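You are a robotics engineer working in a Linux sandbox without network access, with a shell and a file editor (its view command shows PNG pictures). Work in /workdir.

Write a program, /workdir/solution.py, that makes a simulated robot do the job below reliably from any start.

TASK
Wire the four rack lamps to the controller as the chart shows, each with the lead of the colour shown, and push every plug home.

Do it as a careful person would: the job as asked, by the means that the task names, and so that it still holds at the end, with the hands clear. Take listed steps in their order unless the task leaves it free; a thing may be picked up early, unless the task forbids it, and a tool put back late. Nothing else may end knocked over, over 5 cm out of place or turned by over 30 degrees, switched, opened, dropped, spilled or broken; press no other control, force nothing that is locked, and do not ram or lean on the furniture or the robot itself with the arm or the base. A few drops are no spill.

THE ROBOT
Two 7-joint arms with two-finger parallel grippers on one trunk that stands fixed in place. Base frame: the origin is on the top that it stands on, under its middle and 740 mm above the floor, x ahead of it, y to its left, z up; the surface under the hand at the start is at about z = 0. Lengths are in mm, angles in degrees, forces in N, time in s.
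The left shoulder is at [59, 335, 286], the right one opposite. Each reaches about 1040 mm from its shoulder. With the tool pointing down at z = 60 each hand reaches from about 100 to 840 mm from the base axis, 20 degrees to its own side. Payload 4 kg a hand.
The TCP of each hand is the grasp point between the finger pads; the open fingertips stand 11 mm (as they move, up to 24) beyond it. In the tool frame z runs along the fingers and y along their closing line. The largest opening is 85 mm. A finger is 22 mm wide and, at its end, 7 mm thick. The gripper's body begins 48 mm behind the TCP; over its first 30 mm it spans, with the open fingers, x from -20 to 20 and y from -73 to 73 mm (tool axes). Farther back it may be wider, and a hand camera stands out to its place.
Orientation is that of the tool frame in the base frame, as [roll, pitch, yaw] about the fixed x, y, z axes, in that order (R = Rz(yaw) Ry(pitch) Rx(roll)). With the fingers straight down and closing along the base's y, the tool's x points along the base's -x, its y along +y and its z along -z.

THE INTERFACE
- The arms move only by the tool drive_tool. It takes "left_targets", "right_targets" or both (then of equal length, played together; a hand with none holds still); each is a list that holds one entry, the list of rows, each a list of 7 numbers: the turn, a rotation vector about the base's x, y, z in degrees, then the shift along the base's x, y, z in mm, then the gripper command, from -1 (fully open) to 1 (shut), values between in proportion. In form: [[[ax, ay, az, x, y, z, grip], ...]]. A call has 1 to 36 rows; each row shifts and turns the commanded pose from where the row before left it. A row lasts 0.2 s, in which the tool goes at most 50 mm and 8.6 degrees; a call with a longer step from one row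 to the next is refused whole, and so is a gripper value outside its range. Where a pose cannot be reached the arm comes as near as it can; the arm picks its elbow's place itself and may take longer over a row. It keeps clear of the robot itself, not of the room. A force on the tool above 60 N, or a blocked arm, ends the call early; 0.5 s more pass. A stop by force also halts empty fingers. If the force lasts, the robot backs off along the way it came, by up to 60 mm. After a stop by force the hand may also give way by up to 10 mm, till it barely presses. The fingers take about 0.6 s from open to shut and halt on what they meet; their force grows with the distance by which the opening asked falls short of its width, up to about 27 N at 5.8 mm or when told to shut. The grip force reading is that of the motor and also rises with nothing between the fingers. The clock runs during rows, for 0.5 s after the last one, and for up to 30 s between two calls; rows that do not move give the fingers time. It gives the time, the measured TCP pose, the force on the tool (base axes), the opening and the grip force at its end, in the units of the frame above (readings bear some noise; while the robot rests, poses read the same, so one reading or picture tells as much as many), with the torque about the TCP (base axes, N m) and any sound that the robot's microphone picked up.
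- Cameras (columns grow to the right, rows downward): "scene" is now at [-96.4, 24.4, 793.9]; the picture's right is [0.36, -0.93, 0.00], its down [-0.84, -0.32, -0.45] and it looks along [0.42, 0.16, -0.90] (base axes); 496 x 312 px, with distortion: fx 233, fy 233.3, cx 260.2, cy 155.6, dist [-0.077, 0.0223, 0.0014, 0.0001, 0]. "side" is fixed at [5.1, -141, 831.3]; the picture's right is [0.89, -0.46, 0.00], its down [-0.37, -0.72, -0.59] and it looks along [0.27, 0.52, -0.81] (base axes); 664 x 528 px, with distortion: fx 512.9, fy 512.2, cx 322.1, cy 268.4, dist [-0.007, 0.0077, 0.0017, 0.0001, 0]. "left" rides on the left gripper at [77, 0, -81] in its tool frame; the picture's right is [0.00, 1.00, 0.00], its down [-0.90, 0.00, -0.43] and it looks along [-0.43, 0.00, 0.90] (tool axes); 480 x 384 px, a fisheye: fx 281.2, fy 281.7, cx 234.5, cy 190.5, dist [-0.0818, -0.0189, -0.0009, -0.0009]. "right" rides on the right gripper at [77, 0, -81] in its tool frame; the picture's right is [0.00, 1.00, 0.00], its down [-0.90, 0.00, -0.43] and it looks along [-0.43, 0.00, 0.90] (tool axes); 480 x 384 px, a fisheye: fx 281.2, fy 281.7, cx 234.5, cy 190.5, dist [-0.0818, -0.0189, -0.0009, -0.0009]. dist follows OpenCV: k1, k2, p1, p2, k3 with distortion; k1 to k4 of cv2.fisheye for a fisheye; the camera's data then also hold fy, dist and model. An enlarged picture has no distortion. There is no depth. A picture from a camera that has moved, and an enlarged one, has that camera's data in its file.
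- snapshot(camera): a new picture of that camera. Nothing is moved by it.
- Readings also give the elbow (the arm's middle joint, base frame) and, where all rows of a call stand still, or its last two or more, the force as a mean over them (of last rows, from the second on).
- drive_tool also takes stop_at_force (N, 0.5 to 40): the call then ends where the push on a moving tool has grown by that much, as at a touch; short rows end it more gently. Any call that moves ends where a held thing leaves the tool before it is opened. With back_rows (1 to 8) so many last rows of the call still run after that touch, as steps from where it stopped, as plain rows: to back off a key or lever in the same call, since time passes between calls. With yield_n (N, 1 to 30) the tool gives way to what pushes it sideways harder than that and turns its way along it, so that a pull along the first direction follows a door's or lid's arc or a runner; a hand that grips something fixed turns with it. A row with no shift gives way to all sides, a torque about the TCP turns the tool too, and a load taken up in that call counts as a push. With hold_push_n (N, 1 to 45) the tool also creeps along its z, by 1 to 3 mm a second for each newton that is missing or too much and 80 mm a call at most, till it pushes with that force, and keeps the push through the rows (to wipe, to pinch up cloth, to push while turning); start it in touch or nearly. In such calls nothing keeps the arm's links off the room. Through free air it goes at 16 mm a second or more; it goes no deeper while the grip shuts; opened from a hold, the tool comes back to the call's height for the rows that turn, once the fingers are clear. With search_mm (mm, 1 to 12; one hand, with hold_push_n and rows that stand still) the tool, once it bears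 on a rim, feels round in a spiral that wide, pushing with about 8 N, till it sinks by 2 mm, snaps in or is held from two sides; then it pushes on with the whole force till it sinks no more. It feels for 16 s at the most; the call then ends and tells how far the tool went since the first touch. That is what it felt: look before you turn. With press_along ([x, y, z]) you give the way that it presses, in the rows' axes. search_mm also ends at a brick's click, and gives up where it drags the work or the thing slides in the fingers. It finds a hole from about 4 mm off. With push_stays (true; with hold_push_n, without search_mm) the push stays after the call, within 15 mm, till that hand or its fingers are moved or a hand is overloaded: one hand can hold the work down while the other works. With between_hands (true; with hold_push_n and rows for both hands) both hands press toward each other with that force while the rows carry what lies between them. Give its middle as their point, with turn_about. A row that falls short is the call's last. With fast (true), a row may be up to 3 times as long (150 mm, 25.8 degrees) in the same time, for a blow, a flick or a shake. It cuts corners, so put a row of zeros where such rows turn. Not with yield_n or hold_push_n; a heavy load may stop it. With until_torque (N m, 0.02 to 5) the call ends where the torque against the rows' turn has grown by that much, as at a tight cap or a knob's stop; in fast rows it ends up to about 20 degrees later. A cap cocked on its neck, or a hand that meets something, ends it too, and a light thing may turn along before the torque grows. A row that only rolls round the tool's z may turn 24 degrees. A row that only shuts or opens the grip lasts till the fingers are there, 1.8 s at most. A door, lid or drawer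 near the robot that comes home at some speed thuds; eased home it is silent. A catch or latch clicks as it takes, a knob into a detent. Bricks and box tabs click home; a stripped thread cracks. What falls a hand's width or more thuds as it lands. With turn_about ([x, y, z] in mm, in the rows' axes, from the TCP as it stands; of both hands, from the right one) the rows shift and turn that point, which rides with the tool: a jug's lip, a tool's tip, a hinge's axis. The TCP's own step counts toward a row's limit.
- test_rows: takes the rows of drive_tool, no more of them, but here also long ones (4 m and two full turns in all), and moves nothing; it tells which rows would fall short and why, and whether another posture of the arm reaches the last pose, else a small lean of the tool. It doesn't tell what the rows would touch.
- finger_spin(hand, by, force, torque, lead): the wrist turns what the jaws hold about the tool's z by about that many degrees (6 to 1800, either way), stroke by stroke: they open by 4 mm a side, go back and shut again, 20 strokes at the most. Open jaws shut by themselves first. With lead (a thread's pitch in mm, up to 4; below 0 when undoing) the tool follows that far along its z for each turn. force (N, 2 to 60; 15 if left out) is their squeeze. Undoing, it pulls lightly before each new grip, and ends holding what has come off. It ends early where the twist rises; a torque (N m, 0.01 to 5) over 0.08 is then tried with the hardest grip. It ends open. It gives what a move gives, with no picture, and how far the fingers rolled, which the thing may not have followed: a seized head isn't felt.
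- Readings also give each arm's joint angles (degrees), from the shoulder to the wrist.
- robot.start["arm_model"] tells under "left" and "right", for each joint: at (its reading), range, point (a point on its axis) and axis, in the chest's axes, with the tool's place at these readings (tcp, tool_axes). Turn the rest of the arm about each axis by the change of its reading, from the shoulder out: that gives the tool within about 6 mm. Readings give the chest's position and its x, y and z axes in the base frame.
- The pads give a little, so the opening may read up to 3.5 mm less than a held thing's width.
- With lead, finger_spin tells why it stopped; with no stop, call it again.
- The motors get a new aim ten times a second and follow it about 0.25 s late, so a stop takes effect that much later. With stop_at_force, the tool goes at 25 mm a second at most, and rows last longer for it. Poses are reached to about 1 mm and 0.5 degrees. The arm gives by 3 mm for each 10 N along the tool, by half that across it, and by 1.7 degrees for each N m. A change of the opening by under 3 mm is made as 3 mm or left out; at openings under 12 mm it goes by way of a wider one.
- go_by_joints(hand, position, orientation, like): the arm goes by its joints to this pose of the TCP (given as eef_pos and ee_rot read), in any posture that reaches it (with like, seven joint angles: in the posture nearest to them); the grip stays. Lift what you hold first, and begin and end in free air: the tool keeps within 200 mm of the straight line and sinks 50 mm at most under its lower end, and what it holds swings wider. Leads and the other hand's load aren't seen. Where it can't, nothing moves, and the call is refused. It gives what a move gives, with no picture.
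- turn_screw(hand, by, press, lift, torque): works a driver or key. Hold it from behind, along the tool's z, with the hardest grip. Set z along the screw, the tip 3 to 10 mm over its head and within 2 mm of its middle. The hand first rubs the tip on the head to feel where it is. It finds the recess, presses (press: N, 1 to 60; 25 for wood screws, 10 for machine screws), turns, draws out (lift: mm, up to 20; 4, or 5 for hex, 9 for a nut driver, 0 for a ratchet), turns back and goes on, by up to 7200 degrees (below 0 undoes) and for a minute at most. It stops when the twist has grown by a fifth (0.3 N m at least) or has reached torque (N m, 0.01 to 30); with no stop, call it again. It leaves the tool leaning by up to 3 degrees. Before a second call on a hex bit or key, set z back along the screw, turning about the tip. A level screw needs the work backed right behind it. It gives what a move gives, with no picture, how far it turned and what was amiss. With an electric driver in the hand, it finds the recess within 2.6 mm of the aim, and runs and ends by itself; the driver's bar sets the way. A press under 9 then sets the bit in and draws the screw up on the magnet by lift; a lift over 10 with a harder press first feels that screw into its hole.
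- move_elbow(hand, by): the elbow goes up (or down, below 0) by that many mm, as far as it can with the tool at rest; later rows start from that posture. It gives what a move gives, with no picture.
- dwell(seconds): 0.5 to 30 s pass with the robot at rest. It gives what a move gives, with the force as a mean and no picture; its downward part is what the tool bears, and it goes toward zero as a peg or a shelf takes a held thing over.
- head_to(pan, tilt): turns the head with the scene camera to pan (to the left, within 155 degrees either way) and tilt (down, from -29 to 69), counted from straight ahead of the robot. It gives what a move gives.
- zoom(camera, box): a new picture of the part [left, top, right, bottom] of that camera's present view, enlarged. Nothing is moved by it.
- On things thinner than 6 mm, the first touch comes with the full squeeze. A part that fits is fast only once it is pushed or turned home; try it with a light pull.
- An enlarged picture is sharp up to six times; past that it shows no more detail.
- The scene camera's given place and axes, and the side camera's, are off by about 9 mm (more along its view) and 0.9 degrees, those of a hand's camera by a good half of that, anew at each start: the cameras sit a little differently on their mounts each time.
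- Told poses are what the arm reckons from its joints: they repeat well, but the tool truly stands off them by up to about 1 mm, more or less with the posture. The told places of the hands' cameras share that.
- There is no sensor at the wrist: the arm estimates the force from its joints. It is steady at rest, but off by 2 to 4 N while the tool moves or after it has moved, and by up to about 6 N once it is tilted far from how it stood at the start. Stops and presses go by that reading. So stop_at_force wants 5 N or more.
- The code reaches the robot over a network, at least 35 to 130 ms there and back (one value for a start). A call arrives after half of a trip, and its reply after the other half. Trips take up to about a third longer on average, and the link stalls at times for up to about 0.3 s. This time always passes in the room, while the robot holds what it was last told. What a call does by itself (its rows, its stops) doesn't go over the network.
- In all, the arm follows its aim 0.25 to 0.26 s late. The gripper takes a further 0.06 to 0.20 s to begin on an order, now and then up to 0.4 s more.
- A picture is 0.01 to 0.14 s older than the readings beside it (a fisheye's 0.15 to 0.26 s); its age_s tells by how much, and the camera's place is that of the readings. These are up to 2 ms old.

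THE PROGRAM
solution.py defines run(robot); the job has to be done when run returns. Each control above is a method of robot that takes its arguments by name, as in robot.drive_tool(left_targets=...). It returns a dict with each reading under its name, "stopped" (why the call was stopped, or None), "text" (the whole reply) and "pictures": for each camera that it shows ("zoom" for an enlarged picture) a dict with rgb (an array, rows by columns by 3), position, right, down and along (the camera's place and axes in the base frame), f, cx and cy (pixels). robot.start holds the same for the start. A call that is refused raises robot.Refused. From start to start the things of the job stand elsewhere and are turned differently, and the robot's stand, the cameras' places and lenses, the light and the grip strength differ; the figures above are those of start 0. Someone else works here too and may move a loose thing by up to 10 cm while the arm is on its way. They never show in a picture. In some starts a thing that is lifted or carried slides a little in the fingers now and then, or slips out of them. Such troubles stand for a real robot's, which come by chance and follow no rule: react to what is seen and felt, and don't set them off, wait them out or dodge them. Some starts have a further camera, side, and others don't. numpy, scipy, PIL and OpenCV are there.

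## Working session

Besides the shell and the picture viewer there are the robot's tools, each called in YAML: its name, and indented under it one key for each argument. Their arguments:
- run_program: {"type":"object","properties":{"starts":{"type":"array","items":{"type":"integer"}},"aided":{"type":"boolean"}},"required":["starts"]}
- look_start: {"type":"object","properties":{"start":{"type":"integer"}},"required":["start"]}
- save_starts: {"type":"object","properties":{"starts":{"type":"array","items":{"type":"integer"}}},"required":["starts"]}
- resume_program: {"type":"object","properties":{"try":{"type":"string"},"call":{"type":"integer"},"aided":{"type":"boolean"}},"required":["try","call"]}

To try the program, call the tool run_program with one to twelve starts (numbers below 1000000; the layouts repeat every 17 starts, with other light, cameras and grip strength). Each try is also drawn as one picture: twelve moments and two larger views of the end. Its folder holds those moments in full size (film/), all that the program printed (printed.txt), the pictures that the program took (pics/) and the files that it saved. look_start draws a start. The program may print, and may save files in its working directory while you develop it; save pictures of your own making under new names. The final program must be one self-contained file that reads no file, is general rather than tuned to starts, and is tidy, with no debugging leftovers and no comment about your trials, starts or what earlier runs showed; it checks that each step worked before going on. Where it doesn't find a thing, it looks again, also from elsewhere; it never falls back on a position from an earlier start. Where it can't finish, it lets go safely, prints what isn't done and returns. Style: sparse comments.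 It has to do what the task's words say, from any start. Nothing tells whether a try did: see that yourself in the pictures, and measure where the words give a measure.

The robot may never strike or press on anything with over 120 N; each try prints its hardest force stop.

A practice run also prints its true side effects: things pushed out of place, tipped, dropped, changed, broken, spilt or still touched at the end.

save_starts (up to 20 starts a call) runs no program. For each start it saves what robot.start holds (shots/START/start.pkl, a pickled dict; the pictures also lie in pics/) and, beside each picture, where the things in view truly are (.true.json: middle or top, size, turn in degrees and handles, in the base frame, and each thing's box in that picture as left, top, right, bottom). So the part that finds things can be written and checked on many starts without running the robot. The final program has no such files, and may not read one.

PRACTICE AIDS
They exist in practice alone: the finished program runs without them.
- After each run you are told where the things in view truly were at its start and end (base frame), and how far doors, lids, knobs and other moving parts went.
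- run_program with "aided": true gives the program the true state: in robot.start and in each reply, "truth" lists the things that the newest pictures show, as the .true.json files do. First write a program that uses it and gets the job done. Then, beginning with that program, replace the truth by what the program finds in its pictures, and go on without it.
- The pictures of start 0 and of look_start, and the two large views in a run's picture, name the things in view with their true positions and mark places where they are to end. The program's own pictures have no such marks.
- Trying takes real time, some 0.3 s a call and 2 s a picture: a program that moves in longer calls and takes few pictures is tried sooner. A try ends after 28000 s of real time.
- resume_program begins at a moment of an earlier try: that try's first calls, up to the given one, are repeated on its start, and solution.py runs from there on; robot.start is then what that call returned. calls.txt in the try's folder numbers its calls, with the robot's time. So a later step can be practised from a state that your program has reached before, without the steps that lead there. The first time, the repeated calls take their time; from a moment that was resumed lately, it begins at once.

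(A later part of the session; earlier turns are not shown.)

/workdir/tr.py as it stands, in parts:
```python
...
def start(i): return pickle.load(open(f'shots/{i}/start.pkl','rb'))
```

```bash
cd /workdir; ls -R runs/002_start0; cat runs/002_start0/calls.txt; grep -E "^[0-9]|^zoom|^snap|left_eef|left_ee_rot|reach|left_joint" runs/002_start0/printed.txt | cut -c1-250
```

```text
runs/002_start0:
calls.txt
film
film.png
out.pkl
pics
printed.txt
solution.py

runs/002_start0/film:
00_0s.png
01_0s.png
02_7s.png
03_7s.png
04_7s.png
05_7s.png
06_14s.png
07_14s.png
08_14s.png
09_14s.png
10_18s.png
11_18s.png

runs/002_start0/pics:
000_left.json
000_left.png
000_right.json
000_right.png
000_scene.json
000_scene.png
000_side.json
000_side.png
002_left.json
002_left.png
003_zoom.json
003_zoom.png
006_left.json
006_left.png
007_zoom.json
007_zoom.png
008_zoom.json
008_zoom.png
010_left.json
010_left.png
012_left.json
012_left.png
013_zoom.json
013_zoom.png
017_left.json
017_left.png
018_zoom.json
018_zoom.png
021_left.json
021_left.png
022_zoom.json
022_zoom.png
1 2.7 s drive_tool
2 2.8 s snapshot
3 2.9 s zoom
4 7.4 s drive_tool
5 7.5 s snapshot
6 7.6 s zoom
7 7.7 s zoom
8 8.5 s drive_tool
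9 8.6 s snapshot
10 9.4 s drive_tool
11 9.6 s snapshot
12 9.7 s zoom
13 11.3 s drive_tool
14 13.6 s drive_tool
15 13.7 s snapshot
16 13.8 s zoom
17 16.0 s drive_tool
18 17.6 s drive_tool
19 17.7 s snapshot
20 17.8 s zoom
2.2475266456604004 [] clock: 2.7
left_eef_pos: [379.5, 320.8, 199.3]
left_ee_rot: [-179.9, 25.0, -180.0]
left_joint angles: [-28.8, -3.9, -28.7, 139.2, -5.6, 19.3, -175.4]
snap 1.7616171836853027 taken
zoom 1.211677074432373 1.72 times; it has an f, cx and cy of its own {'position': array([275.8, 321.4, 241.2]), 'right': array([ 2.5e-03,  1.0e+00, -5.0e-04]), 'down': array([ 0.6366, -0.0012,  0.7711]), 'along': array([ 0.7711, -0.0022, -0.6366]), '
3.84379506111145 [] clock: 7.4
left_eef_pos: [376.1, 304.8, 145.9]
left_ee_rot: [-179.9, 25.0, -179.7]
left_joint angles: [-108.2, -29.9, -86.2, 145.3, -79.2, 37.0, -97.1]
left hand out of reach, approached as far as the arm can: row 3 (row 3: joint 4 at its end (1 is at the shoulder); short by 29.0 mm and 0.0 degrees)
snap 1.9083185195922852 taken
zoom 0.9653544425964355 1.72 times; it has an f, cx and cy of its own {'position': array([272.5, 304.9, 187.5]), 'right': array([-4.1e-03,  1.0e+00, -9.0e-04]), 'down': array([0.637 , 0.0032, 0.7709]), 'along': array([ 0.7709,  0.0026, -0.6371]), 'f'
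zoom 1.1336781978607178 5.91 times; it has an f, cx and cy of its own {'position': array([272.6, 304.9, 187.6]), 'right': array([-4.e-03,  1.e+00, -9.e-04]), 'down': array([0.637 , 0.0033, 0.7709]), 'along': array([ 0.7709,  0.0025, -0.637 ]), 'f': 1
0.8381326198577881 [] clock: 8.5
left_eef_pos: [377.4, 306.8, 143.9]
left_ee_rot: [179.9, 24.5, -179.9]
left_joint angles: [-109.5, -31.5, -86.0, 144.8, -79.0, 39.0, -96.7]
left hand out of reach, approached as far as the arm can: row 1 (row 1: joint 4 at its end (1 is at the shoulder); short by 30.0 mm and 0.0 degrees)
snap 1.4447050094604492 taken
1.042973518371582 [] clock: 9.4
left_eef_pos: [377.5, 316.5, 141.2]
left_ee_rot: [180.0, 24.5, -179.8]
left_joint angles: [-113.2, -32.5, -85.9, 145.3, -80.4, 41.4, -92.4]
left hand out of reach, approached as far as the arm can: row 1 (row 1: joint 4 at its end (1 is at the shoulder); short by 21.0 mm and 0.0 degrees)
snap 1.503547191619873 taken
zoom 1.224083423614502 1.72 times; it has an f, cx and cy of its own {'position': array([274.4, 316.6, 183.6]), 'right': array([-0.0034,  1.    ,  0.0018]), 'down': array([0.6428, 0.0008, 0.7661]), 'along': array([ 0.7661,  0.0037, -0.6428]), 'f': 48
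1.549635410308838 [] clock: 11.3
left_eef_pos: [246.3, 269.7, 120.6]
left_ee_rot: [179.8, -0.2, -179.9]
left_joint angles: [-99.3, -40.8, -78.4, 143.3, -48.6, 57.9, -124.5]
2.4073479175567627 [] clock: 13.6
left_eef_pos: [248.1, 245.6, 86.0]
left_ee_rot: [179.5, -0.2, -128.1]
left_joint angles: [-101.6, -47.7, -86.1, 144.9, -59.3, 58.7, -172.9]
left hand out of reach, approached as far as the arm can: row 8 (row 8: joint 4 at its end (1 is at the shoulder); short by 4.0 mm and 3.0 degrees)
snap 1.9113266468048096 taken
zoom 1.2823011875152588 1.72 times; it has an f, cx and cy of its own {'position': array([201.7, 186. , 168.3]), 'right': array([-0.7865,  0.6175,  0.0087]), 'down': array([0.5612, 0.7086, 0.4276]), 'along': array([ 0.2579,  0.3412, -0.9039]), 'f': 4
1.9947459697723389 [] clock: 16.0
left_eef_pos: [245.8, 271.2, 119.8]
left_ee_rot: [-179.8, 0.2, 179.6]
left_joint angles: [-98.7, -33.8, -83.3, 144.0, -45.9, 50.6, -129.7]
1.658144474029541 [] clock: 17.6
left_eef_pos: [247.7, 283.3, 108.0]
left_ee_rot: [-180.0, -0.4, 159.1]
left_joint angles: [-105.9, -35.8, -86.4, 144.9, -49.3, 50.1, -101.9]
left hand out of reach, approached as far as the arm can: row 4 (row 4: joint 4 at its end (1 is at the shoulder); short by 8.0 mm and 7.0 degrees)
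snap 1.419480562210083 taken
zoom 0.9018466472625732 1.72 times; it has an f, cx and cy of its own {'position': array([177.1, 311.1, 190.3]), 'right': array([3.567e-01, 9.343e-01, 5.000e-04]), 'down': array([ 0.846 , -0.3232,  0.4242]), 'along': array([ 0.3964, -0.1509, -0.9056]
```

```bash
cd /workdir; cat > mont.py <<'E'
import sys,cv2,numpy as np
def mont(files,out,cols=3,size=None):
    ims=[cv2.imread(f) if isinstance(f,str) else f for f in files]
    if size: ims=[cv2.resize(i,(size,int(size*i.shape[0]/i.shape[1])),interpolation=cv2.INTER_AREA if size<i.shape[1] else cv2.INTER_CUBIC) for i in ims]
    H=max(i.shape[0] for i in ims);W=max(i.shape[1] for i in ims)
    rows=(len(ims)+cols-1)//cols
    M=np.zeros((rows*H,cols*W,3),np.uint8)
    for k,(i,f) in enumerate(zip(ims,files)):
        i=i.copy()
        if isinstance(f,str): cv2.putText(i,f.split('/')[-1][:-4],(3,14),0,0.5,(255,0,255),1)
        M[k//cols*H:k//cols*H+i.shape[0],k%cols*W:k%cols*W+i.shape[1]]=i
    cv2.imwrite(out,M)
if __name__=='__main__':
    mont(sys.argv[3:],'v/m.png',int(sys.argv[1]),int(sys.argv[2]) or None)
E
P=runs/002_start0/pics; python3 mont.py 3 0 $P/003_zoom.png $P/006_left.png $P/007_zoom.png $P/008_zoom.png $P/018_zoom.png $P/022_zoom.png
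```

```text
(no output)
```

View /workdir/v/m.png

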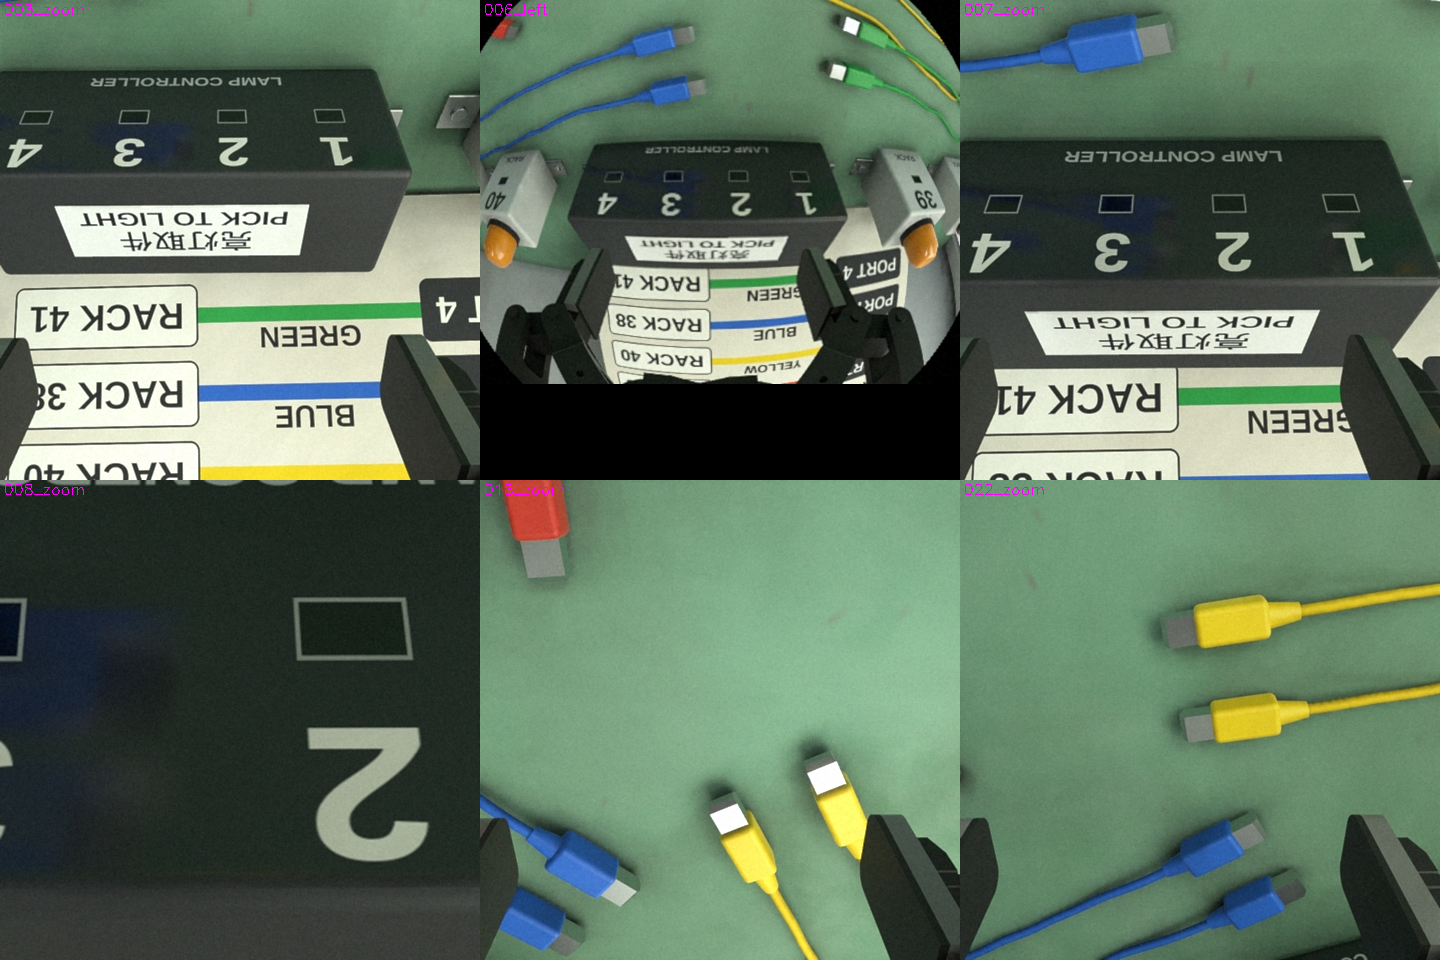

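```bash
cd /workdir; cat > xlib.py <<'E'
import numpy as np, pickle, time, cv2
from scipy.spatial.transform import Rotation as Rot
def pose(r,h): return np.array(r[h+'_eef_pos'],float), Rot.from_euler('xyz',r[h+'_ee_rot'],degrees=True).as_matrix()
def ori(yaw,tilt):
    D=np.diag([-1.,1,-1])
    return Rot.from_euler('z',yaw,degrees=True).as_matrix()@Rot.from_euler('y',-tilt,degrees=True).as_matrix()@D
def proj(p,X):
    d=np.asarray(X,float)-p['position']; x,y,z=d@p['right'],d@p['down'],d@p['along']
    if p.get('model')=='fisheye':
        r=np.hypot(x,y); t=np.arctan2(r,z); k=p['dist']; td=t*(1+k[0]*t**2+k[1]*t**4+k[2]*t**6+k[3]*t**8)
        return np.stack([p['cx']+p['f']*td*x/r,p['cy']+p['fy']*td*y/r],-1)
    return np.stack([p['cx']+p['f']*x/z,p['cy']+p.get('fy',p['f'])*y/z],-1)
class X:
    def __init__(s,robot):
        s.robot=robot; s.r=robot.start; s.out={}; s.g={'left':-1,'right':-1}; s.cam={c:robot.start['pictures'][c] for c in ('left','right') if c in robot.start.get('pictures',{})}
    def show(s,h,tag=''):
        r=s.r
        extra=[l for l in r['text'].split('\n') if not l.startswith(('left_','right_','chest','head','clock'))]
        print(tag,h,r['clock'],r[h+'_eef_pos'],r[h+'_ee_rot'],'F',r[h+'_force'],'T',r[h+'_wrist_torque'],'gap',r[h+'_finger_gap'],r[h+'_finger_force'],r[h+'_joint angles'],r['stopped'],extra)
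    def go(s,h,p,R=None,g=None,step=35,tail=0,**kw):
        p0,R0=pose(s.r,h)
        if R is None: R=R0
        if g is not None: s.g[h]=g
        rv=Rot.from_matrix(R@R0.T).as_rotvec(degrees=True); d=np.array(p)-p0
        n=int(max(np.linalg.norm(d)/step,np.linalg.norm(rv)/7))+1
        s.r=s.robot.drive_tool(**{h+'_targets':[[[*(rv/n),*(d/n),s.g[h]]]*n+[[0]*6+[s.g[h]]]*tail]},**kw)
        s.show(h,'go %s'%np.round(p,1))
    def rows(s,h,rows,**kw):
        s.r=s.robot.drive_tool(**{h+'_targets':[[list(r)+[s.g[h]] for r in rows]]},**kw); s.show(h,'rows')
    def grip(s,h,g):
        s.g[h]=g; s.rows(h,[[0]*6]*2)
    def keep(s,name,p):
        p=dict(p); p['state']={k:v for k,v in s.r.items() if k not in('pictures',)}
        s.out[name]=p; cv2.imwrite(name+'.png',p['rgb'][...,::-1]); pickle.dump(s.out,open('out.pkl','wb')); return p
    def zoom(s,name,c,box):
        return s.keep(name,s.robot.zoom(camera=c,box=[float(b) for b in box])['pictures']['zoom'])
    def zoomat(s,name,c,Xp,w=80):
        p,R=pose(s.r,c)
        cam=dict(f=281.2,fy=281.7,cx=234.5,cy=190.5,dist=[-0.0818,-0.0189,-0.0009,-0.0009],model='fisheye',position=p+R@[77,0,-81],right=R@[0,1,0],down=R@[-.903,0,-.43],along=R@[-.43,0,.903])
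        u,v=proj(cam,Xp)
        return s.zoom(name,c,[u-w/2,v-w/2,u+w/2,v+w/2])
    def snap(s,name,c):
        return s.keep(name,s.robot.snapshot(camera=c)['pictures'][c])
E
cat > x2.py <<'E'
def run(robot):
    x=X(robot)
    print(robot.test_rows(right_targets=[[[0,0,0,-300,-80,-250,-1]]])['text'])
    x.go('left',[420,330,300],ori(0,0))
    x.go('right',[420,0,200],ori(0,0))
    x.snap('a0','right'); x.zoom('a1','right',[100,50,370,320])
    x.go('right',[390,0,70],ori(0,40))
    x.snap('b0','right'); x.zoom('b1','right',[100,50,370,320])
    x.zoomat('b2','right',[440,20,42],80)
    x.zoomat('b3','right',[440,-20,42],80)
    x.go('right',[390,-80,80],ori(30,30))
    x.snap('c0','right');x.zoomat('c2','right',[440,20,42],80);x.zoomat('c3','right',[440,-20,42],80)
    x.go('right',[400,-180,70],ori(0,25))
    x.snap('d0','right');x.zoomat('d2','right',[440,-180,42],160)
    hd=86
    u=np.array([np.cos(np.radians(hd)),np.sin(np.radians(hd)),0])
    P=np.array([348,-56,0.])
    x.go('right',[348,-56,90],ori(hd,15),g=-0.1+0.3)
    x.zoomat('e0','right',P+[0,0,7],100)
    x.go('right',P+[0,0,45],ori(hd,15))
    x.zoomat('e1','right',P+[0,0,7],130)
    x.go('right',P+[0,0,5],ori(hd,15),stop_at_force=6,step=5)
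    x.snap('e2','right');x.zoom('e3','right',[170,215,300,345])
    x.go('right',pose(x.r,'right')[0]+[0,0,3])
    x.grip('right',1)
    x.zoom('e4','right',[170,215,300,345])
    x.go('right',[348,-30,110],ori(90,15))
    x.zoom('e5','right',[170,215,300,345])
    x.go('left',[348,90,110],ori(-90,45))
    x.snap('f0','left');x.zoomat('f1','left',[348,-10,110],70)
    x.go('right',[348,-30,110],ori(30,15))
    x.snap('f2','left');x.zoomat('f3','left',[348,-20,110],100)
E
cat xlib.py x2.py > solution.py
```

```text
(no output)
```

run_program:
  starts: [7]
  aided: true

```text
start 7: the program ran to its end; ended at 28 s after 35 calls; force stops 0; side effects: blue lead a is still touched; picture: runs/003_start7/film.png
truly, at the start (base frame, mm): red lead middle [215.0, -288.0, 3.0]; red plug middle [215.0, -123.0, 7.0], turned -8.0 degrees; red plug middle [257.0, -129.0, 7.0], turned -8.0 degrees; yellow lead middle [228.0, 294.0, 4.0]; yellow plug middle [205.0, 128.0, 7.0], turned -179.0 degrees; yellow plug middle [250.0, 134.0, 7.0], turned 176.0 degrees; blue lead middle [358.0, -219.0, 3.0]; blue plug middle [348.0, -56.0, 7.0], turned -4.0 degrees; blue plug middle [390.0, -59.0, 7.0], turned -4.0 degrees; green lead middle [298.0, 217.0, 3.0]; green plug middle [330.0, 57.0, 7.0], turned -166.0 degrees; green plug middle [371.0, 69.0, 7.0], turned -159.0 degrees; thumb nut middle [453.0, -424.0, 8.0], turned 0.0 degrees; wiring chart middle [634.0, 91.0, 133.0], turned -88.0 degrees; thumb nut middle [443.0, -481.0, 8.0], turned 0.0 degrees; steel roller middle [311.0, -465.0, 26.0], turned -90.0 degrees
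truly, at the end (base frame, mm): red lead middle [214.0, -287.0, 3.0]; red plug middle [215.0, -123.0, 7.0], turned -8.0 degrees; red plug middle [257.0, -129.0, 7.0], turned -8.0 degrees; yellow lead middle [228.0, 294.0, 4.0]; yellow plug middle [205.0, 128.0, 7.0], turned -179.0 degrees; yellow plug middle [250.0, 134.0, 7.0], turned 176.0 degrees; blue lead middle [309.0, -180.0, 24.0]; blue plug middle [348.0, -30.0, 89.0], turned -60.0 degrees; blue plug middle [391.0, -57.0, 7.0], turned 1.0 degrees; green lead middle [298.0, 217.0, 3.0]; green plug middle [330.0, 57.0, 7.0], turned -166.0 degrees; green plug middle [371.0, 69.0, 7.0], turned -159.0 degrees; wiring chart middle [634.0, 91.0, 133.0], turned -88.0 degrees; thumb nut middle [453.0, -424.0, 8.0], turned 0.0 degrees; steel roller middle [311.0, -465.0, 26.0], turned -90.0 degrees
290.0, -120.0]"]
go [348. -56.  45.] right 15.4 [347.4, -55.9, 45.3] [179.9, 14.9, -93.8] F [0.1, 0.3, -0.6] T [-0.01, -0.12, 0.07] gap 34.4 0.1 [34.6, 33.2, 0.2, 125.7, 134.3, -16.6, 95.3] None ["right joints allow a turn about the tool's z of: [300.0, -120.0]"]
go [348. -56.   5.] right 17.4 [348.4, -55.7, 25.0] [179.9, 15.2, -94.2] F [0.9, -0.2, 0.6] T [0.1, 0.1, 0.41] gap 34.4 0.2 [30.5, 36.7, -5.1, 126.2, 131.1, -11.7, 99.0] stopped in row 7 (right hand): the force on the tool changed by as much as was asked; the commanded pose now lies on the row's line, as far along as the tool got ["right joints allow a turn about the tool's z of: [300.0, -120.0]", "stopped in row 7 (right hand): the force on the tool changed by as much as was asked; the commanded pose now lies on the row's line, as far along as the tool got"]
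go [348.4 -55.7  28. ] right 18.5 [348.3, -55.8, 28.3] [179.9, 15.2, -94.2] F [1.6, 0.3, -0.3] T [0.02, 0.21, 0.04] gap 34.4 0.1 [30.9, 36.2, -4.5, 126.2, 131.4, -12.3, 98.6] None ["right joints allow a turn about the tool's z of: [300.0, -120.0]"]
rows right 19.9 [348.3, -55.7, 28.2] [179.9, 15.2, -94.2] F [1.2, -0.6, -0.1] T [0.16, 0.07, 0.0] gap 15.1 26.5 [31.0, 36.2, -4.5, 126.2, 131.4, -12.3, 98.6] None ["right joints allow a turn about the tool's z of: [300.0, -120.0]"]
go [348 -30 110] right 21.2 [347.8, -31.2, 110.3] [-179.9, 15.1, -90.2] F [-0.4, 0.4, 0.0] T [0.04, 0.02, -0.04] gap 15.1 26.9 [45.9, 25.3, 11.5, 119.9, 145.1, -30.8, 83.5] None ["right joints allow a turn about the tool's z of: [290.0, -120.0]"]
go [348  90 110] left 25.1 [374.4, 165.5, 177.3] [-171.5, 28.7, 125.7] F [-2.3, -0.9, 3.2] T [0.11, 0.0, 0.03] gap 85.1 0.1 [-53.7, 44.0, -89.0, 131.1, 48.2, 31.6, 172.5] stopped in row 12 (left hand): the arm was blocked (upper arm on something outside); the commanded pose is now the measured one ["left joints allow a turn about the tool's z of: [30.0, -360.0]", 'the left upper arm leant on something, up to 60 N', 'hardest press of base, trunk or arm so far: 59 N', 'stops so far: 1', 'stopped in row 12 (left hand): the arm was blocked (upper arm on something outside); the commanded pose is now the measured one']
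go [348 -30 110] right 27.8 [348.2, -30.3, 110.4] [-179.9, 15.3, -150.1] F [-0.9, -0.2, -0.3] T [0.11, -0.08, 0.11] gap 14.8 26.3 [81.3, 27.3, 42.0, 124.6, 142.8, -23.4, 17.9] None ["right joints allow a turn about the tool's z of: [230.0, -190.0]", 'hardest press of base, trunk or arm so far: 59 N', 'stops so far: 1']
```

```bash
cd /workdir; head -c 3500 runs/003_start7/printed.txt; P=runs/003_start7; python3 mont.py 4 0 $P/a0.png $P/b0.png $P/b2.png $P/c2.png $P/d2.png $P/e1.png $P/e2.png $P/e3.png $P/e4.png $P/e5.png $P/f0.png $P/f1.png
```

```text
right hand would fall short: row 1 (row 1: joint 4 at its end (1 is at the shoulder); short by 69.0 mm and 0.0 degrees; no clear posture reaches the last pose from here; it does with the tool turned by [0.0, 15.0, 0.0] degrees about the base axes)
go [420 330 300] left 1.7 [420.1, 330.2, 300.2] [-179.8, -0.1, 179.9] F [-1.6, -3.0, 1.2] T [0.58, -0.47, 0.08] gap 85.1 0.0 [-34.4, 11.7, -41.1, 97.8, 7.8, 73.5, 171.8] None ["left joints allow a turn about the tool's z of: [60.0, -350.0]"]
go [420   0 200] right 4.2 [419.7, 0.8, 200.0] [180.0, 0.0, 179.9] F [0.5, 0.0, -0.3] T [0.22, 0.1, 0.17] gap 85.1 0.0 [9.1, 43.9, -61.5, 85.8, 39.5, 73.9, 105.0] None ["right joints allow a turn about the tool's z of: [360.0, -90.0]"]
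go [390   0  70] right 6.8 [390.8, -0.1, 70.5] [-179.9, 40.0, -179.6] F [1.3, 0.1, 0.2] T [0.12, 0.15, 0.32] gap 85.1 0.1 [47.3, 44.2, -29.0, 123.6, 95.4, 55.8, 27.2] None ["right joints allow a turn about the tool's z of: [200.0, -140.0]"]
go [390 -80  80] right 8.8 [388.7, -80.3, 79.5] [-180.0, 30.0, -150.2] F [0.3, 0.4, 0.4] T [-0.07, 0.15, 0.22] gap 85.1 0.0 [18.3, 32.7, -30.9, 139.7, 130.7, 28.9, 40.6] None ["right joints allow a turn about the tool's z of: [250.0, -180.0]"]
go [ 400 -180   70] right 10.8 [401.0, -180.2, 70.1] [-179.9, 25.0, 179.8] F [0.2, -0.2, -0.8] T [0.06, 0.13, 0.25] gap 85.1 0.1 [17.6, 30.2, -23.5, 140.0, 109.0, 27.8, 37.4] None ["right joints allow a turn about the tool's z of: [220.0, -200.0]"]
go [348 -56  90] right 14.3 [347.7, -55.3, 89.1] [-180.0, 14.8, -93.7] F [0.3, -0.4, 1.0] T [0.05, -0.02, 0.22] gap 34.4 0.1 [40.9, 26.6, 8.3, 124.0, 141.5, -25.4, 87.1] None ["right joints allow a turn about the tool's z of: [290.0, -120.0]"]
go [348. -56.  45.] right 15.4 [347.4, -55.9, 45.3] [179.9, 14.9, -93.8] F [0.1, 0.3, -0.6] T [-0.01, -0.12, 0.07] gap 34.4 0.1 [34.6, 33.2, 0.2, 125.7, 134.3, -16.6, 95.3] None ["right joints allow a turn about the tool's z of: [300.0, -120.0]"]
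go [348. -56.   5.] right 17.4 [348.4, -55.7, 25.0] [179.9, 15.2, -94.2] F [0.9, -0.2, 0.6] T [0.1, 0.1, 0.41] gap 34.4 0.2 [30.5, 36.7, -5.1, 126.2, 131.1, -11.7, 99.0] stopped in row 7 (right hand): the force on the tool changed by as much as was asked; the commanded pose now lies on the row's line, as far along as the tool got ["right joints allow a turn about the tool's z of: [300.0, -120.0]", "stopped in row 7 (right hand): the force on the tool changed by as much as was asked; the commanded pose now lies on the row's line, as far along as the tool got"]
go [348.4 -55.7  28. ] right 18.5 [348.3, -55.8, 28.3] [179.9, 15.2, -94.2] F [1.6, 0.3, -0.3] T [0.02, 0.21, 0.04] gap 34.4 0.1 [30.9, 36.2, -4.5, 126.2, 131.4, -12.3, 98.6] None ["right joints allow a turn about the tool's z of: [300.0, -120.0]"]
rows right 19.9 [348.3, -55.7, 28.2] [179.9, 15.2, -94.2] F [1.2, -0.6, -0.1] T [0.16, 0.07, 0.0] gap 15.1 26.5 [31.0, 36.2, -4.5, 126.2, 131.4, -12.3, 98.6] None ["right joints allow a turn about the tool's z of: [300.0, -120.0]"]
go [348 -30 110] right 21.2 [347.8, -31.2, 110.3] [-179.9, 15.1, -90.2] F [-0.4, 0.4, 0.0] T [0.04, 0.02, -0.04] gap 15.1 26.9 [45.9, 25.3, 11.5, 119.9, 145.1, -30.8, 83.5] None ["right joints allow a turn about the tool's z of: [290.0, -120.0]"]
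go [348  90 110] left 25.1 [374.4, 165.5, 177.3] [-171.5, 28.7, 125.7] F [-2.3, -0.9, 3.2] T [0.11, 0.0, 0.03] gap 85.1 0.1 [-53.7, 44.0, -89.0, 131.1, 48.2, 31.6, 172.5] stopped in row 12 (left hand): the arm was blocked (upper arm on something outside);
```

View /workdir/v/m.png

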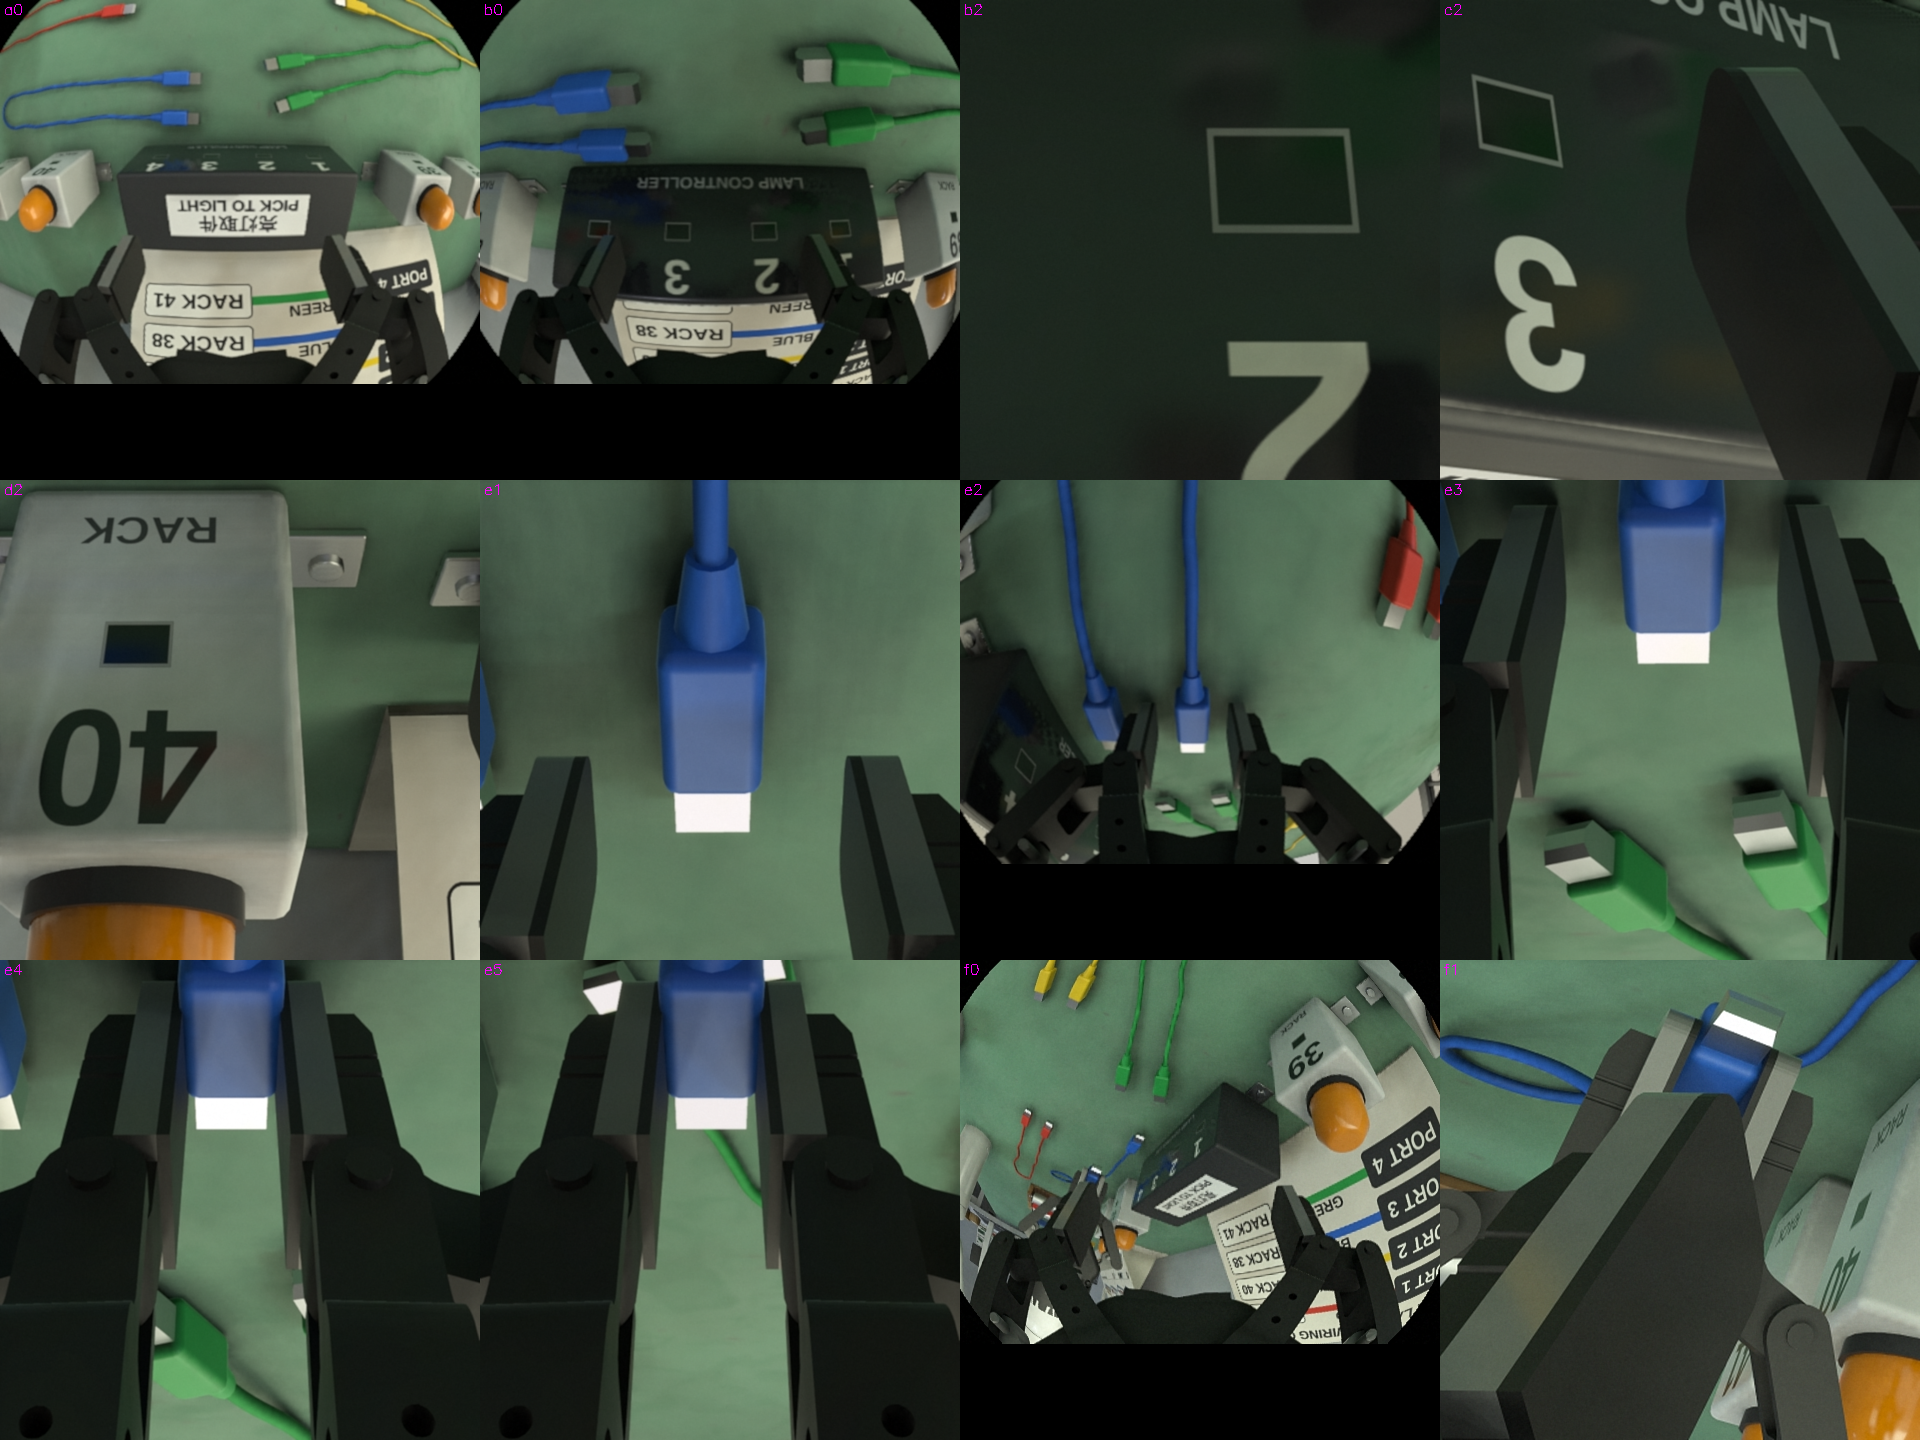

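View /workdir/runs/003_start7/film.png

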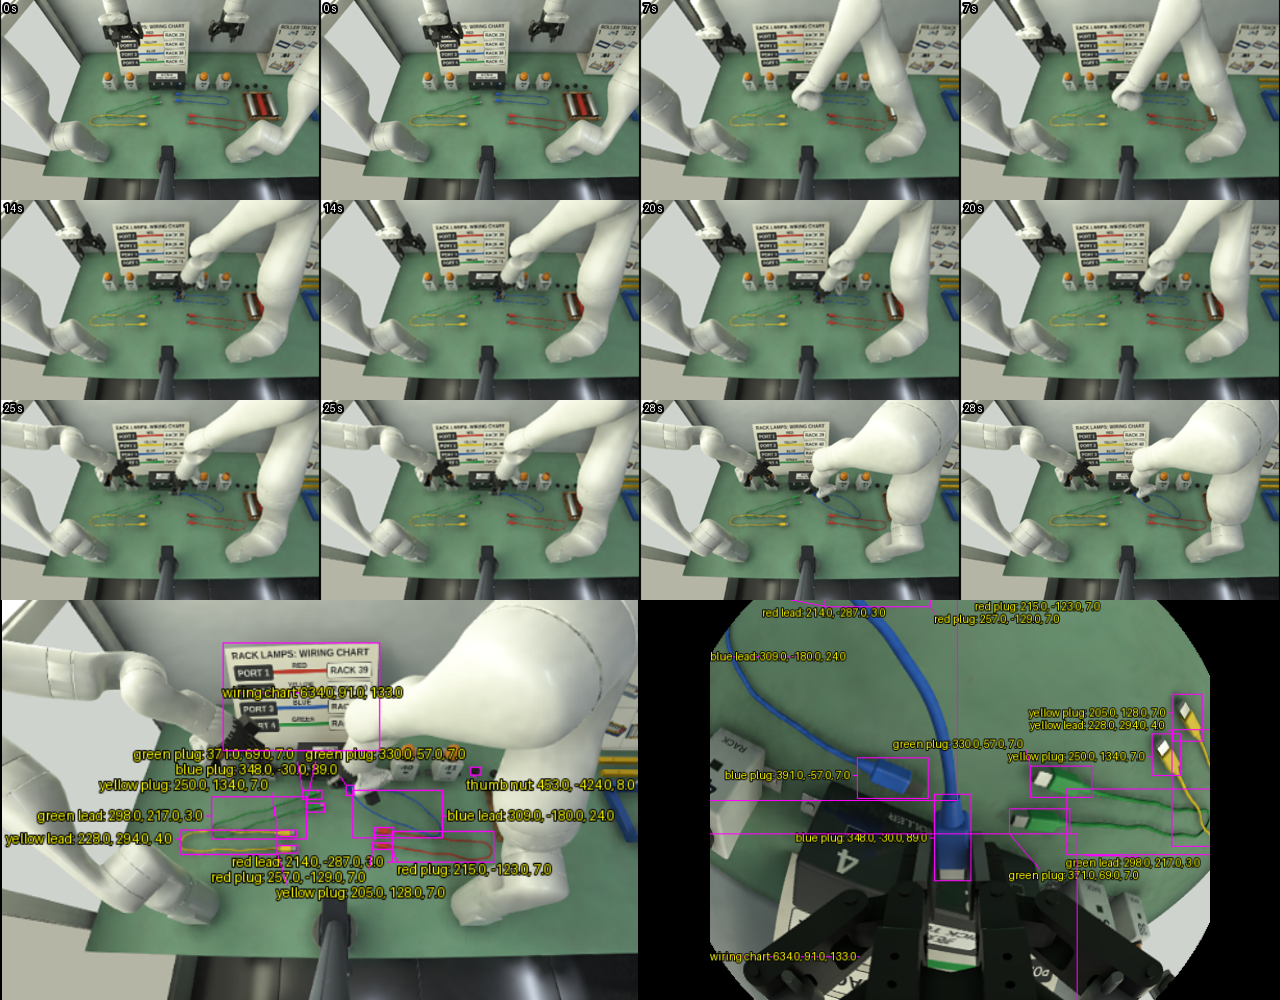

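View /workdir/runs/003_start7/film/09_25s.png

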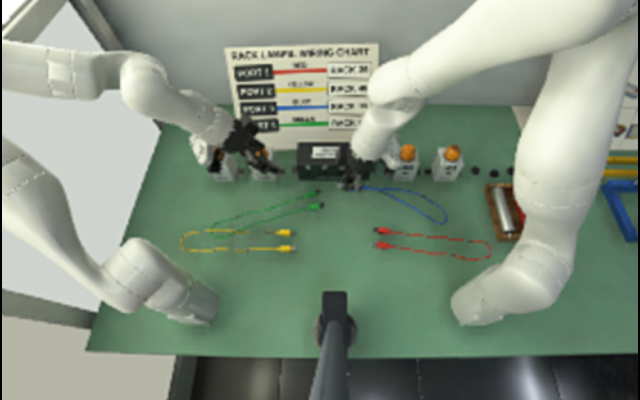

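```bash
cd /workdir; ls runs/003_start7/film; cat > kin.py <<'E'
import numpy as np
from scipy.spatial.transform import Rotation as Rot
def rot(ax,deg):
    a=np.radians(deg); x,y,z=ax; K=np.array([[0,-z,y],[z,0,-x],[-y,x,0]])
    return np.eye(3)+np.sin(a)*K+(1-np.cos(a))*K@K
class Kin:
    def __init__(s,start,h):
        m=start['arm_model'][h]; c=np.array(start['chest position']); A=np.array(start['chest axes']).T
        s.at=np.array(m['at']); s.pt=np.array(m['point'])@A.T+c; ax=np.array(m['axis'])@A.T; s.ax=ax/np.linalg.norm(ax,axis=1)[:,None]
        s.tcp=A@m['tcp']+c; s.R=A@np.array(m['tool_axes']).T; s.rng=np.array(m['range'])
    def fk(s,q):
        R=np.eye(3); t=np.zeros(3); P=[];Ax=[]
        for i in range(7):
            P.append(R@s.pt[i]+t); Ax.append(R@s.ax[i])
            Ri=rot(s.ax[i],q[i]-s.at[i]); t=t+R@(s.pt[i]-Ri@s.pt[i]); R=R@Ri
        return R@s.tcp+t,R@s.R,np.array(P),np.array(Ax)
    def jac(s,q):
        p,R,P,Ax=s.fk(q); return p,R,np.vstack([np.cross(Ax,p-P).T,Ax.T])
    def swivel(s,q):
        P=s.fk(q)[2]; a=P[5]-P[1]; a/=np.linalg.norm(a); e=P[3]-P[1]; e-=a*(e@a); up=np.array([0,0,1.]); up-=a*(a@up)
        return np.degrees(np.arctan2(np.cross(up,e)@a,up@e))
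    def track(s,q,p1,R1,n=30,W=np.ones(7)):
        q=np.array(q,float); p0,R0=s.fk(q)[:2]; rv=Rot.from_matrix(R1@R0.T).as_rotvec()
        for k in range(1,n+1):
            pt=p0+(p1-p0)*k/n; Rt=Rot.from_rotvec(rv*k/n).as_matrix()@R0
            for it in range(3):
                p,R,J=s.jac(q); e=np.r_[pt-p,Rot.from_matrix(Rt@R.T).as_rotvec()]
                q+=np.degrees(W*(np.linalg.pinv(J*W)@e))
        return q
E
python3 - <<'E'
from kin import *; from tr import *
import re,ast
np.set_printoptions(precision=1,suppress=True,linewidth=200)
s=start(7); K={h:Kin(s,h) for h in ('left','right')}; q={h:np.array(s[h+'_joint angles']) for h in K}
for l in open('runs/003_start7/printed.txt'):
    m=re.search(r' (left|right) [\d.]+ (\[.*?\]) (\[.*?\]) F.*gap \S+ \S+ (\[.*?\])',l)
    if not m: continue
    h=m[1]; p,e,qq=[np.array(ast.literal_eval(m[i])) for i in (2,3,4)]
    f=K[h].fk(qq); pred=K[h].track(q[h],f[0],f[1])
    print(h,p,f[0]-p,'q',qq,'sw %.0f'%K[h].swivel(qq),'pred',pred,'sw %.0f'%K[h].swivel(pred),'elbow',f[2][3]); q[h]=qq
for i in range(17):
    s=start(i); print(i,[ (s[h+'_joint angles'],round(Kin(s,h).swivel(s[h+'_joint angles']))) for h in K])
E
```

```text
00_0s.png
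01_0s.png
02_7s.png
03_7s.png
04_14s.png
05_14s.png
06_20s.png
07_20s.png
08_25s.png
09_25s.png
10_28s.png
11_28s.png
left [420.1 330.2 300.2] [ 0.1 -0.1  0.6] q [-34.4  11.7 -41.1  97.8   7.8  73.5 171.8] sw -10 pred [-34.6  11.7 -41.3  97.8   7.9  73.5 171.7] sw -10 elbow [123.1 381.6 698.7]
right [419.7   0.8 200. ] [0.3 0.1 0.2] q [  9.1  43.9 -61.5  85.8  39.5  73.9 105. ] sw 42 pred [  9.1  43.9 -61.5  85.8  39.5  73.9 105. ] sw 42 elbow [ 345.4 -293.   592.9]
right [390.8  -0.1  70.5] [-0.1 -0.7 -0.4] q [ 47.3  44.2 -29.  123.6  95.4  55.8  27.2] sw 21 pred [ 43.9  45.9 -34.1 123.5  96.1  59.7  27.6] sw 25 elbow [ 261.9 -120.2  589.7]
right [388.7 -80.3  79.5] [-0.1  0.5 -0.1] q [ 18.3  32.7 -30.9 139.7 130.7  28.9  40.6] sw 17 pred [ 18.3  32.7 -30.9 139.7 130.7  28.9  40.6] sw 17 elbow [ 275.1 -265.4  641.7]
right [ 401.  -180.2   70.1] [0.3 0.3 0.3] q [ 17.6  30.2 -23.5 140.  109.   27.8  37.4] sw 13 pred [ 17.9  30.1 -23.  140.  109.2  27.6  37.2] sw 13 elbow [ 261.4 -272.2  650.8]
right [347.7 -55.3  89.1] [-0.4  0.5  0.3] q [ 40.9  26.6   8.3 124.  141.5 -25.4  87.1] sw -3 pred [ 40.8  26.6   8.1 124.  141.7 -25.3  86.9] sw -3 elbow [ 206.5 -210.2  661.7]
right [347.4 -55.9  45.3] [0.2 0.3 0.2] q [ 34.6  33.2   0.2 125.7 134.3 -16.6  95.3] sw 1 pred [ 34.5  33.2   0.1 125.7 134.4 -16.6  95.2] sw 1 elbow [ 252.7 -203.5  637.9]
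right [348.4 -55.7  25. ] [-0.3 -0.   0.2] q [ 30.5  36.7  -5.1 126.2 131.1 -11.7  99. ] sw 4 pred [ 30.5  36.7  -5.2 126.2 131.2 -11.7  98.9] sw 4 elbow [ 279.  -207.2  623.5]
right [348.3 -55.8  28.3] [-0.2 -0.1 -0.3] q [ 30.9  36.2  -4.5 126.2 131.4 -12.3  98.6] sw 4 pred [ 30.9  36.2  -4.5 126.2 131.4 -12.3  98.6] sw 4 elbow [ 275.6 -207.2  625.7]
right [348.3 -55.7  28.2] [-0.7  0.3 -0.2] q [ 31.   36.2  -4.5 126.2 131.4 -12.3  98.6] sw 4 pred [ 31.   36.2  -4.5 126.2 131.4 -12.3  98.6] sw 4 elbow [ 275.4 -206.8  625.7]
right [347.8 -31.2 110.3] [-0.8  0.4  0.2] q [ 45.9  25.3  11.5 119.9 145.1 -30.8  83.5] sw -5 pred [ 45.5  25.3  11.  119.9 145.5 -30.7  83.2] sw -4 elbow [ 189.8 -203.8  665.7]
left [374.4 165.5 177.3] [ 0.   0.4 -0.2] q [-53.7  44.  -89.  131.1  48.2  31.6 172.5] sw -53 pred [-45.5  22.1 -61.7 131.3 -15.8  22.8 238.5] sw -22 elbow [221.  568.8 593. ]
right [348.2 -30.3 110.4] [-0.2  0.4  0.1] q [ 81.3  27.3  42.  124.6 142.8 -23.4  17.9] sw -19 pred [ 81.5  27.4  42.3 124.6 142.5 -23.5  18.2] sw -19 elbow [  96.6 -136.5  657.8]
0 [([-9.2, 8.1, 25.7, 87.5, -3.5, 85.2, -145.0], 5), ([52.4, 25.1, 3.6, 71.5, -1.6, 83.4, 130.9], -1)]
1 [([-5.9, 16.3, -38.7, 88.6, 10.4, 78.7, 146.3], -13), ([1.0, 20.6, -36.7, 87.1, 12.5, 76.4, 141.1], 15)]
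2 [([-22.1, 23.0, -47.2, 85.8, 17.0, 78.7, 153.9], -21), ([12.7, 8.0, -26.2, 85.3, 3.5, 87.5, 141.1], 5)]
3 [([25.3, 28.6, 53.2, 80.8, -22.7, 81.8, -152.1], 28), ([32.2, 14.9, -11.5, 85.9, 3.0, 79.5, 136.1], 4)]
4 [([31.4, 21.4, 66.0, 91.8, -19.6, 79.7, -143.2], 26), ([45.5, 20.1, -0.5, 78.2, 0.2, 81.7, 134.0], 1)]
5 [([26.5, 33.9, 66.6, 77.9, -30.8, 87.5, -142.6], 39), ([35.3, 17.0, -9.5, 87.6, 3.0, 75.5, 134.8], 4)]
6 [([-58.1, 23.5, -81.8, 88.4, 23.6, 88.3, 156.4], -34), ([45.6, 19.5, -0.1, 70.4, 0.0, 90.0, 134.1], 1)]
7 [([-9.7, 17.7, -45.9, 84.5, 12.6, 83.3, 143.8], -17), ([-29.1, 38.4, -71.2, 80.4, 36.1, 86.1, 139.8], 45)]
8 [([-1.1, 18.8, -36.1, 89.1, 11.3, 75.8, 143.6], -14), ([-2.5, 18.8, -40.1, 82.3, 12.1, 83.2, 142.5], 16)]
9 [([-36.7, 29.9, -83.6, 97.4, 30.2, 80.5, 128.5], -40), ([-30.3, 21.9, -71.7, 88.3, 20.8, 84.9, 137.8], 29)]
10 [([-45.1, 29.4, -82.0, 81.2, 29.1, 93.8, 146.3], -42), ([10.1, 35.2, -30.8, 68.3, 17.3, 80.9, 141.1], 20)]
11 [([-51.5, 34.2, -90.8, 88.1, 34.2, 92.0, 141.9], -49), ([39.6, 17.5, -4.9, 85.3, 1.6, 77.2, 135.6], 2)]
12 [([-9.8, 20.3, -48.9, 86.1, 15.4, 80.6, 140.2], -20), ([-1.3, 19.9, -38.1, 87.8, 12.5, 76.6, 142.1], 16)]
13 [([-22.2, 23.1, -47.1, 86.6, 17.1, 77.7, 153.8], -21), ([13.3, 8.5, -25.9, 86.8, 3.6, 85.6, 140.7], 6)]
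14 [([-19.9, 27.3, -50.3, 86.1, 21.3, 76.5, 147.8], -25), ([-6.6, 19.4, -43.6, 87.8, 13.6, 78.2, 141.8], 17)]
15 [([-7.8, 10.0, -29.4, 99.3, 5.1, 72.1, 157.1], -7), ([-26.3, 32.3, -67.0, 81.2, 29.6, 85.5, 140.6], 38)]
16 [([-11.1, 31.6, -48.7, 80.2, 23.7, 78.7, 142.1], -28), ([-32.3, 21.1, -72.7, 88.3, 20.2, 85.4, 139.1], 28)]
```

```bash
cd /workdir; cat > m1.py <<'E'
import pickle,numpy as np,cv2
from scipy.ndimage import map_coordinates, gaussian_filter
from scipy.optimize import least_squares
from xlib import proj
np.set_printoptions(precision=2,suppress=True,linewidth=200)
o=pickle.load(open('runs/003_start7/out.pkl','rb'))
for k in ('b1','b2','b3','c2','c3','d2','e1','e3','e5'):
    p=o[k]; print(k,p['position'],p['along'],p['f'],p['cx'],p['cy'],p['rgb'].shape)
def rect(p,x0,y0,y1,z0,z1,s=10):
    Y,Z=np.meshgrid(np.arange(y1,y0,-1/s),np.arange(z1,z0,-1/s))
    uv=proj(p,np.stack([np.full_like(Y,x0),Y,Z],-1)).astype(np.float32)
    return cv2.remap(p['rgb'],uv[...,0],uv[...,1],cv2.INTER_CUBIC)
ims=[rect(o[k],445,-110,110,-5,95,4) for k in ('b0','c0','b1')]
cv2.imwrite('v/m.png',np.vstack(ims)[...,::-1])
E
python3 m1.py
```

```text
b1 [279.   -1.3  83. ] [ 0.91  0.   -0.42] 388.3 238.6 252.5 (480, 480, 3)
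b2 [279.   -1.3  83. ] [ 0.91  0.   -0.42] 1553.3 39.1 -53.7 (480, 480, 3)
b3 [279.   -1.3  82.9] [ 0.91  0.   -0.42] 1553.3 443.7 -52.9 (480, 480, 3)
c2 [ 295.3 -133.8  111.4] [ 0.72  0.41 -0.57] 1336.6 -188.1 -159.8 (480, 480, 3)
c3 [ 295.4 -133.7  111.4] [ 0.72  0.41 -0.57] 1482.8 14.0 -140.5 (480, 480, 3)
d2 [ 296.5 -179.9  111.3] [ 0.77 -0.   -0.64] 708.7 237.5 35.1 (480, 480, 3)
e1 [ 341.1 -151.2  104.1] [ 0.04  0.65 -0.76] 974.4 245.2 161.9 (480, 480, 3)
e3 [ 341.2 -151.4   83.5] [ 0.05  0.65 -0.76] 848.9 237.9 -74.1 (480, 480, 3)
e5 [ 347.2 -126.5  168.5] [ 0.    0.65 -0.76] 848.9 237.9 -74.1 (480, 480, 3)
```

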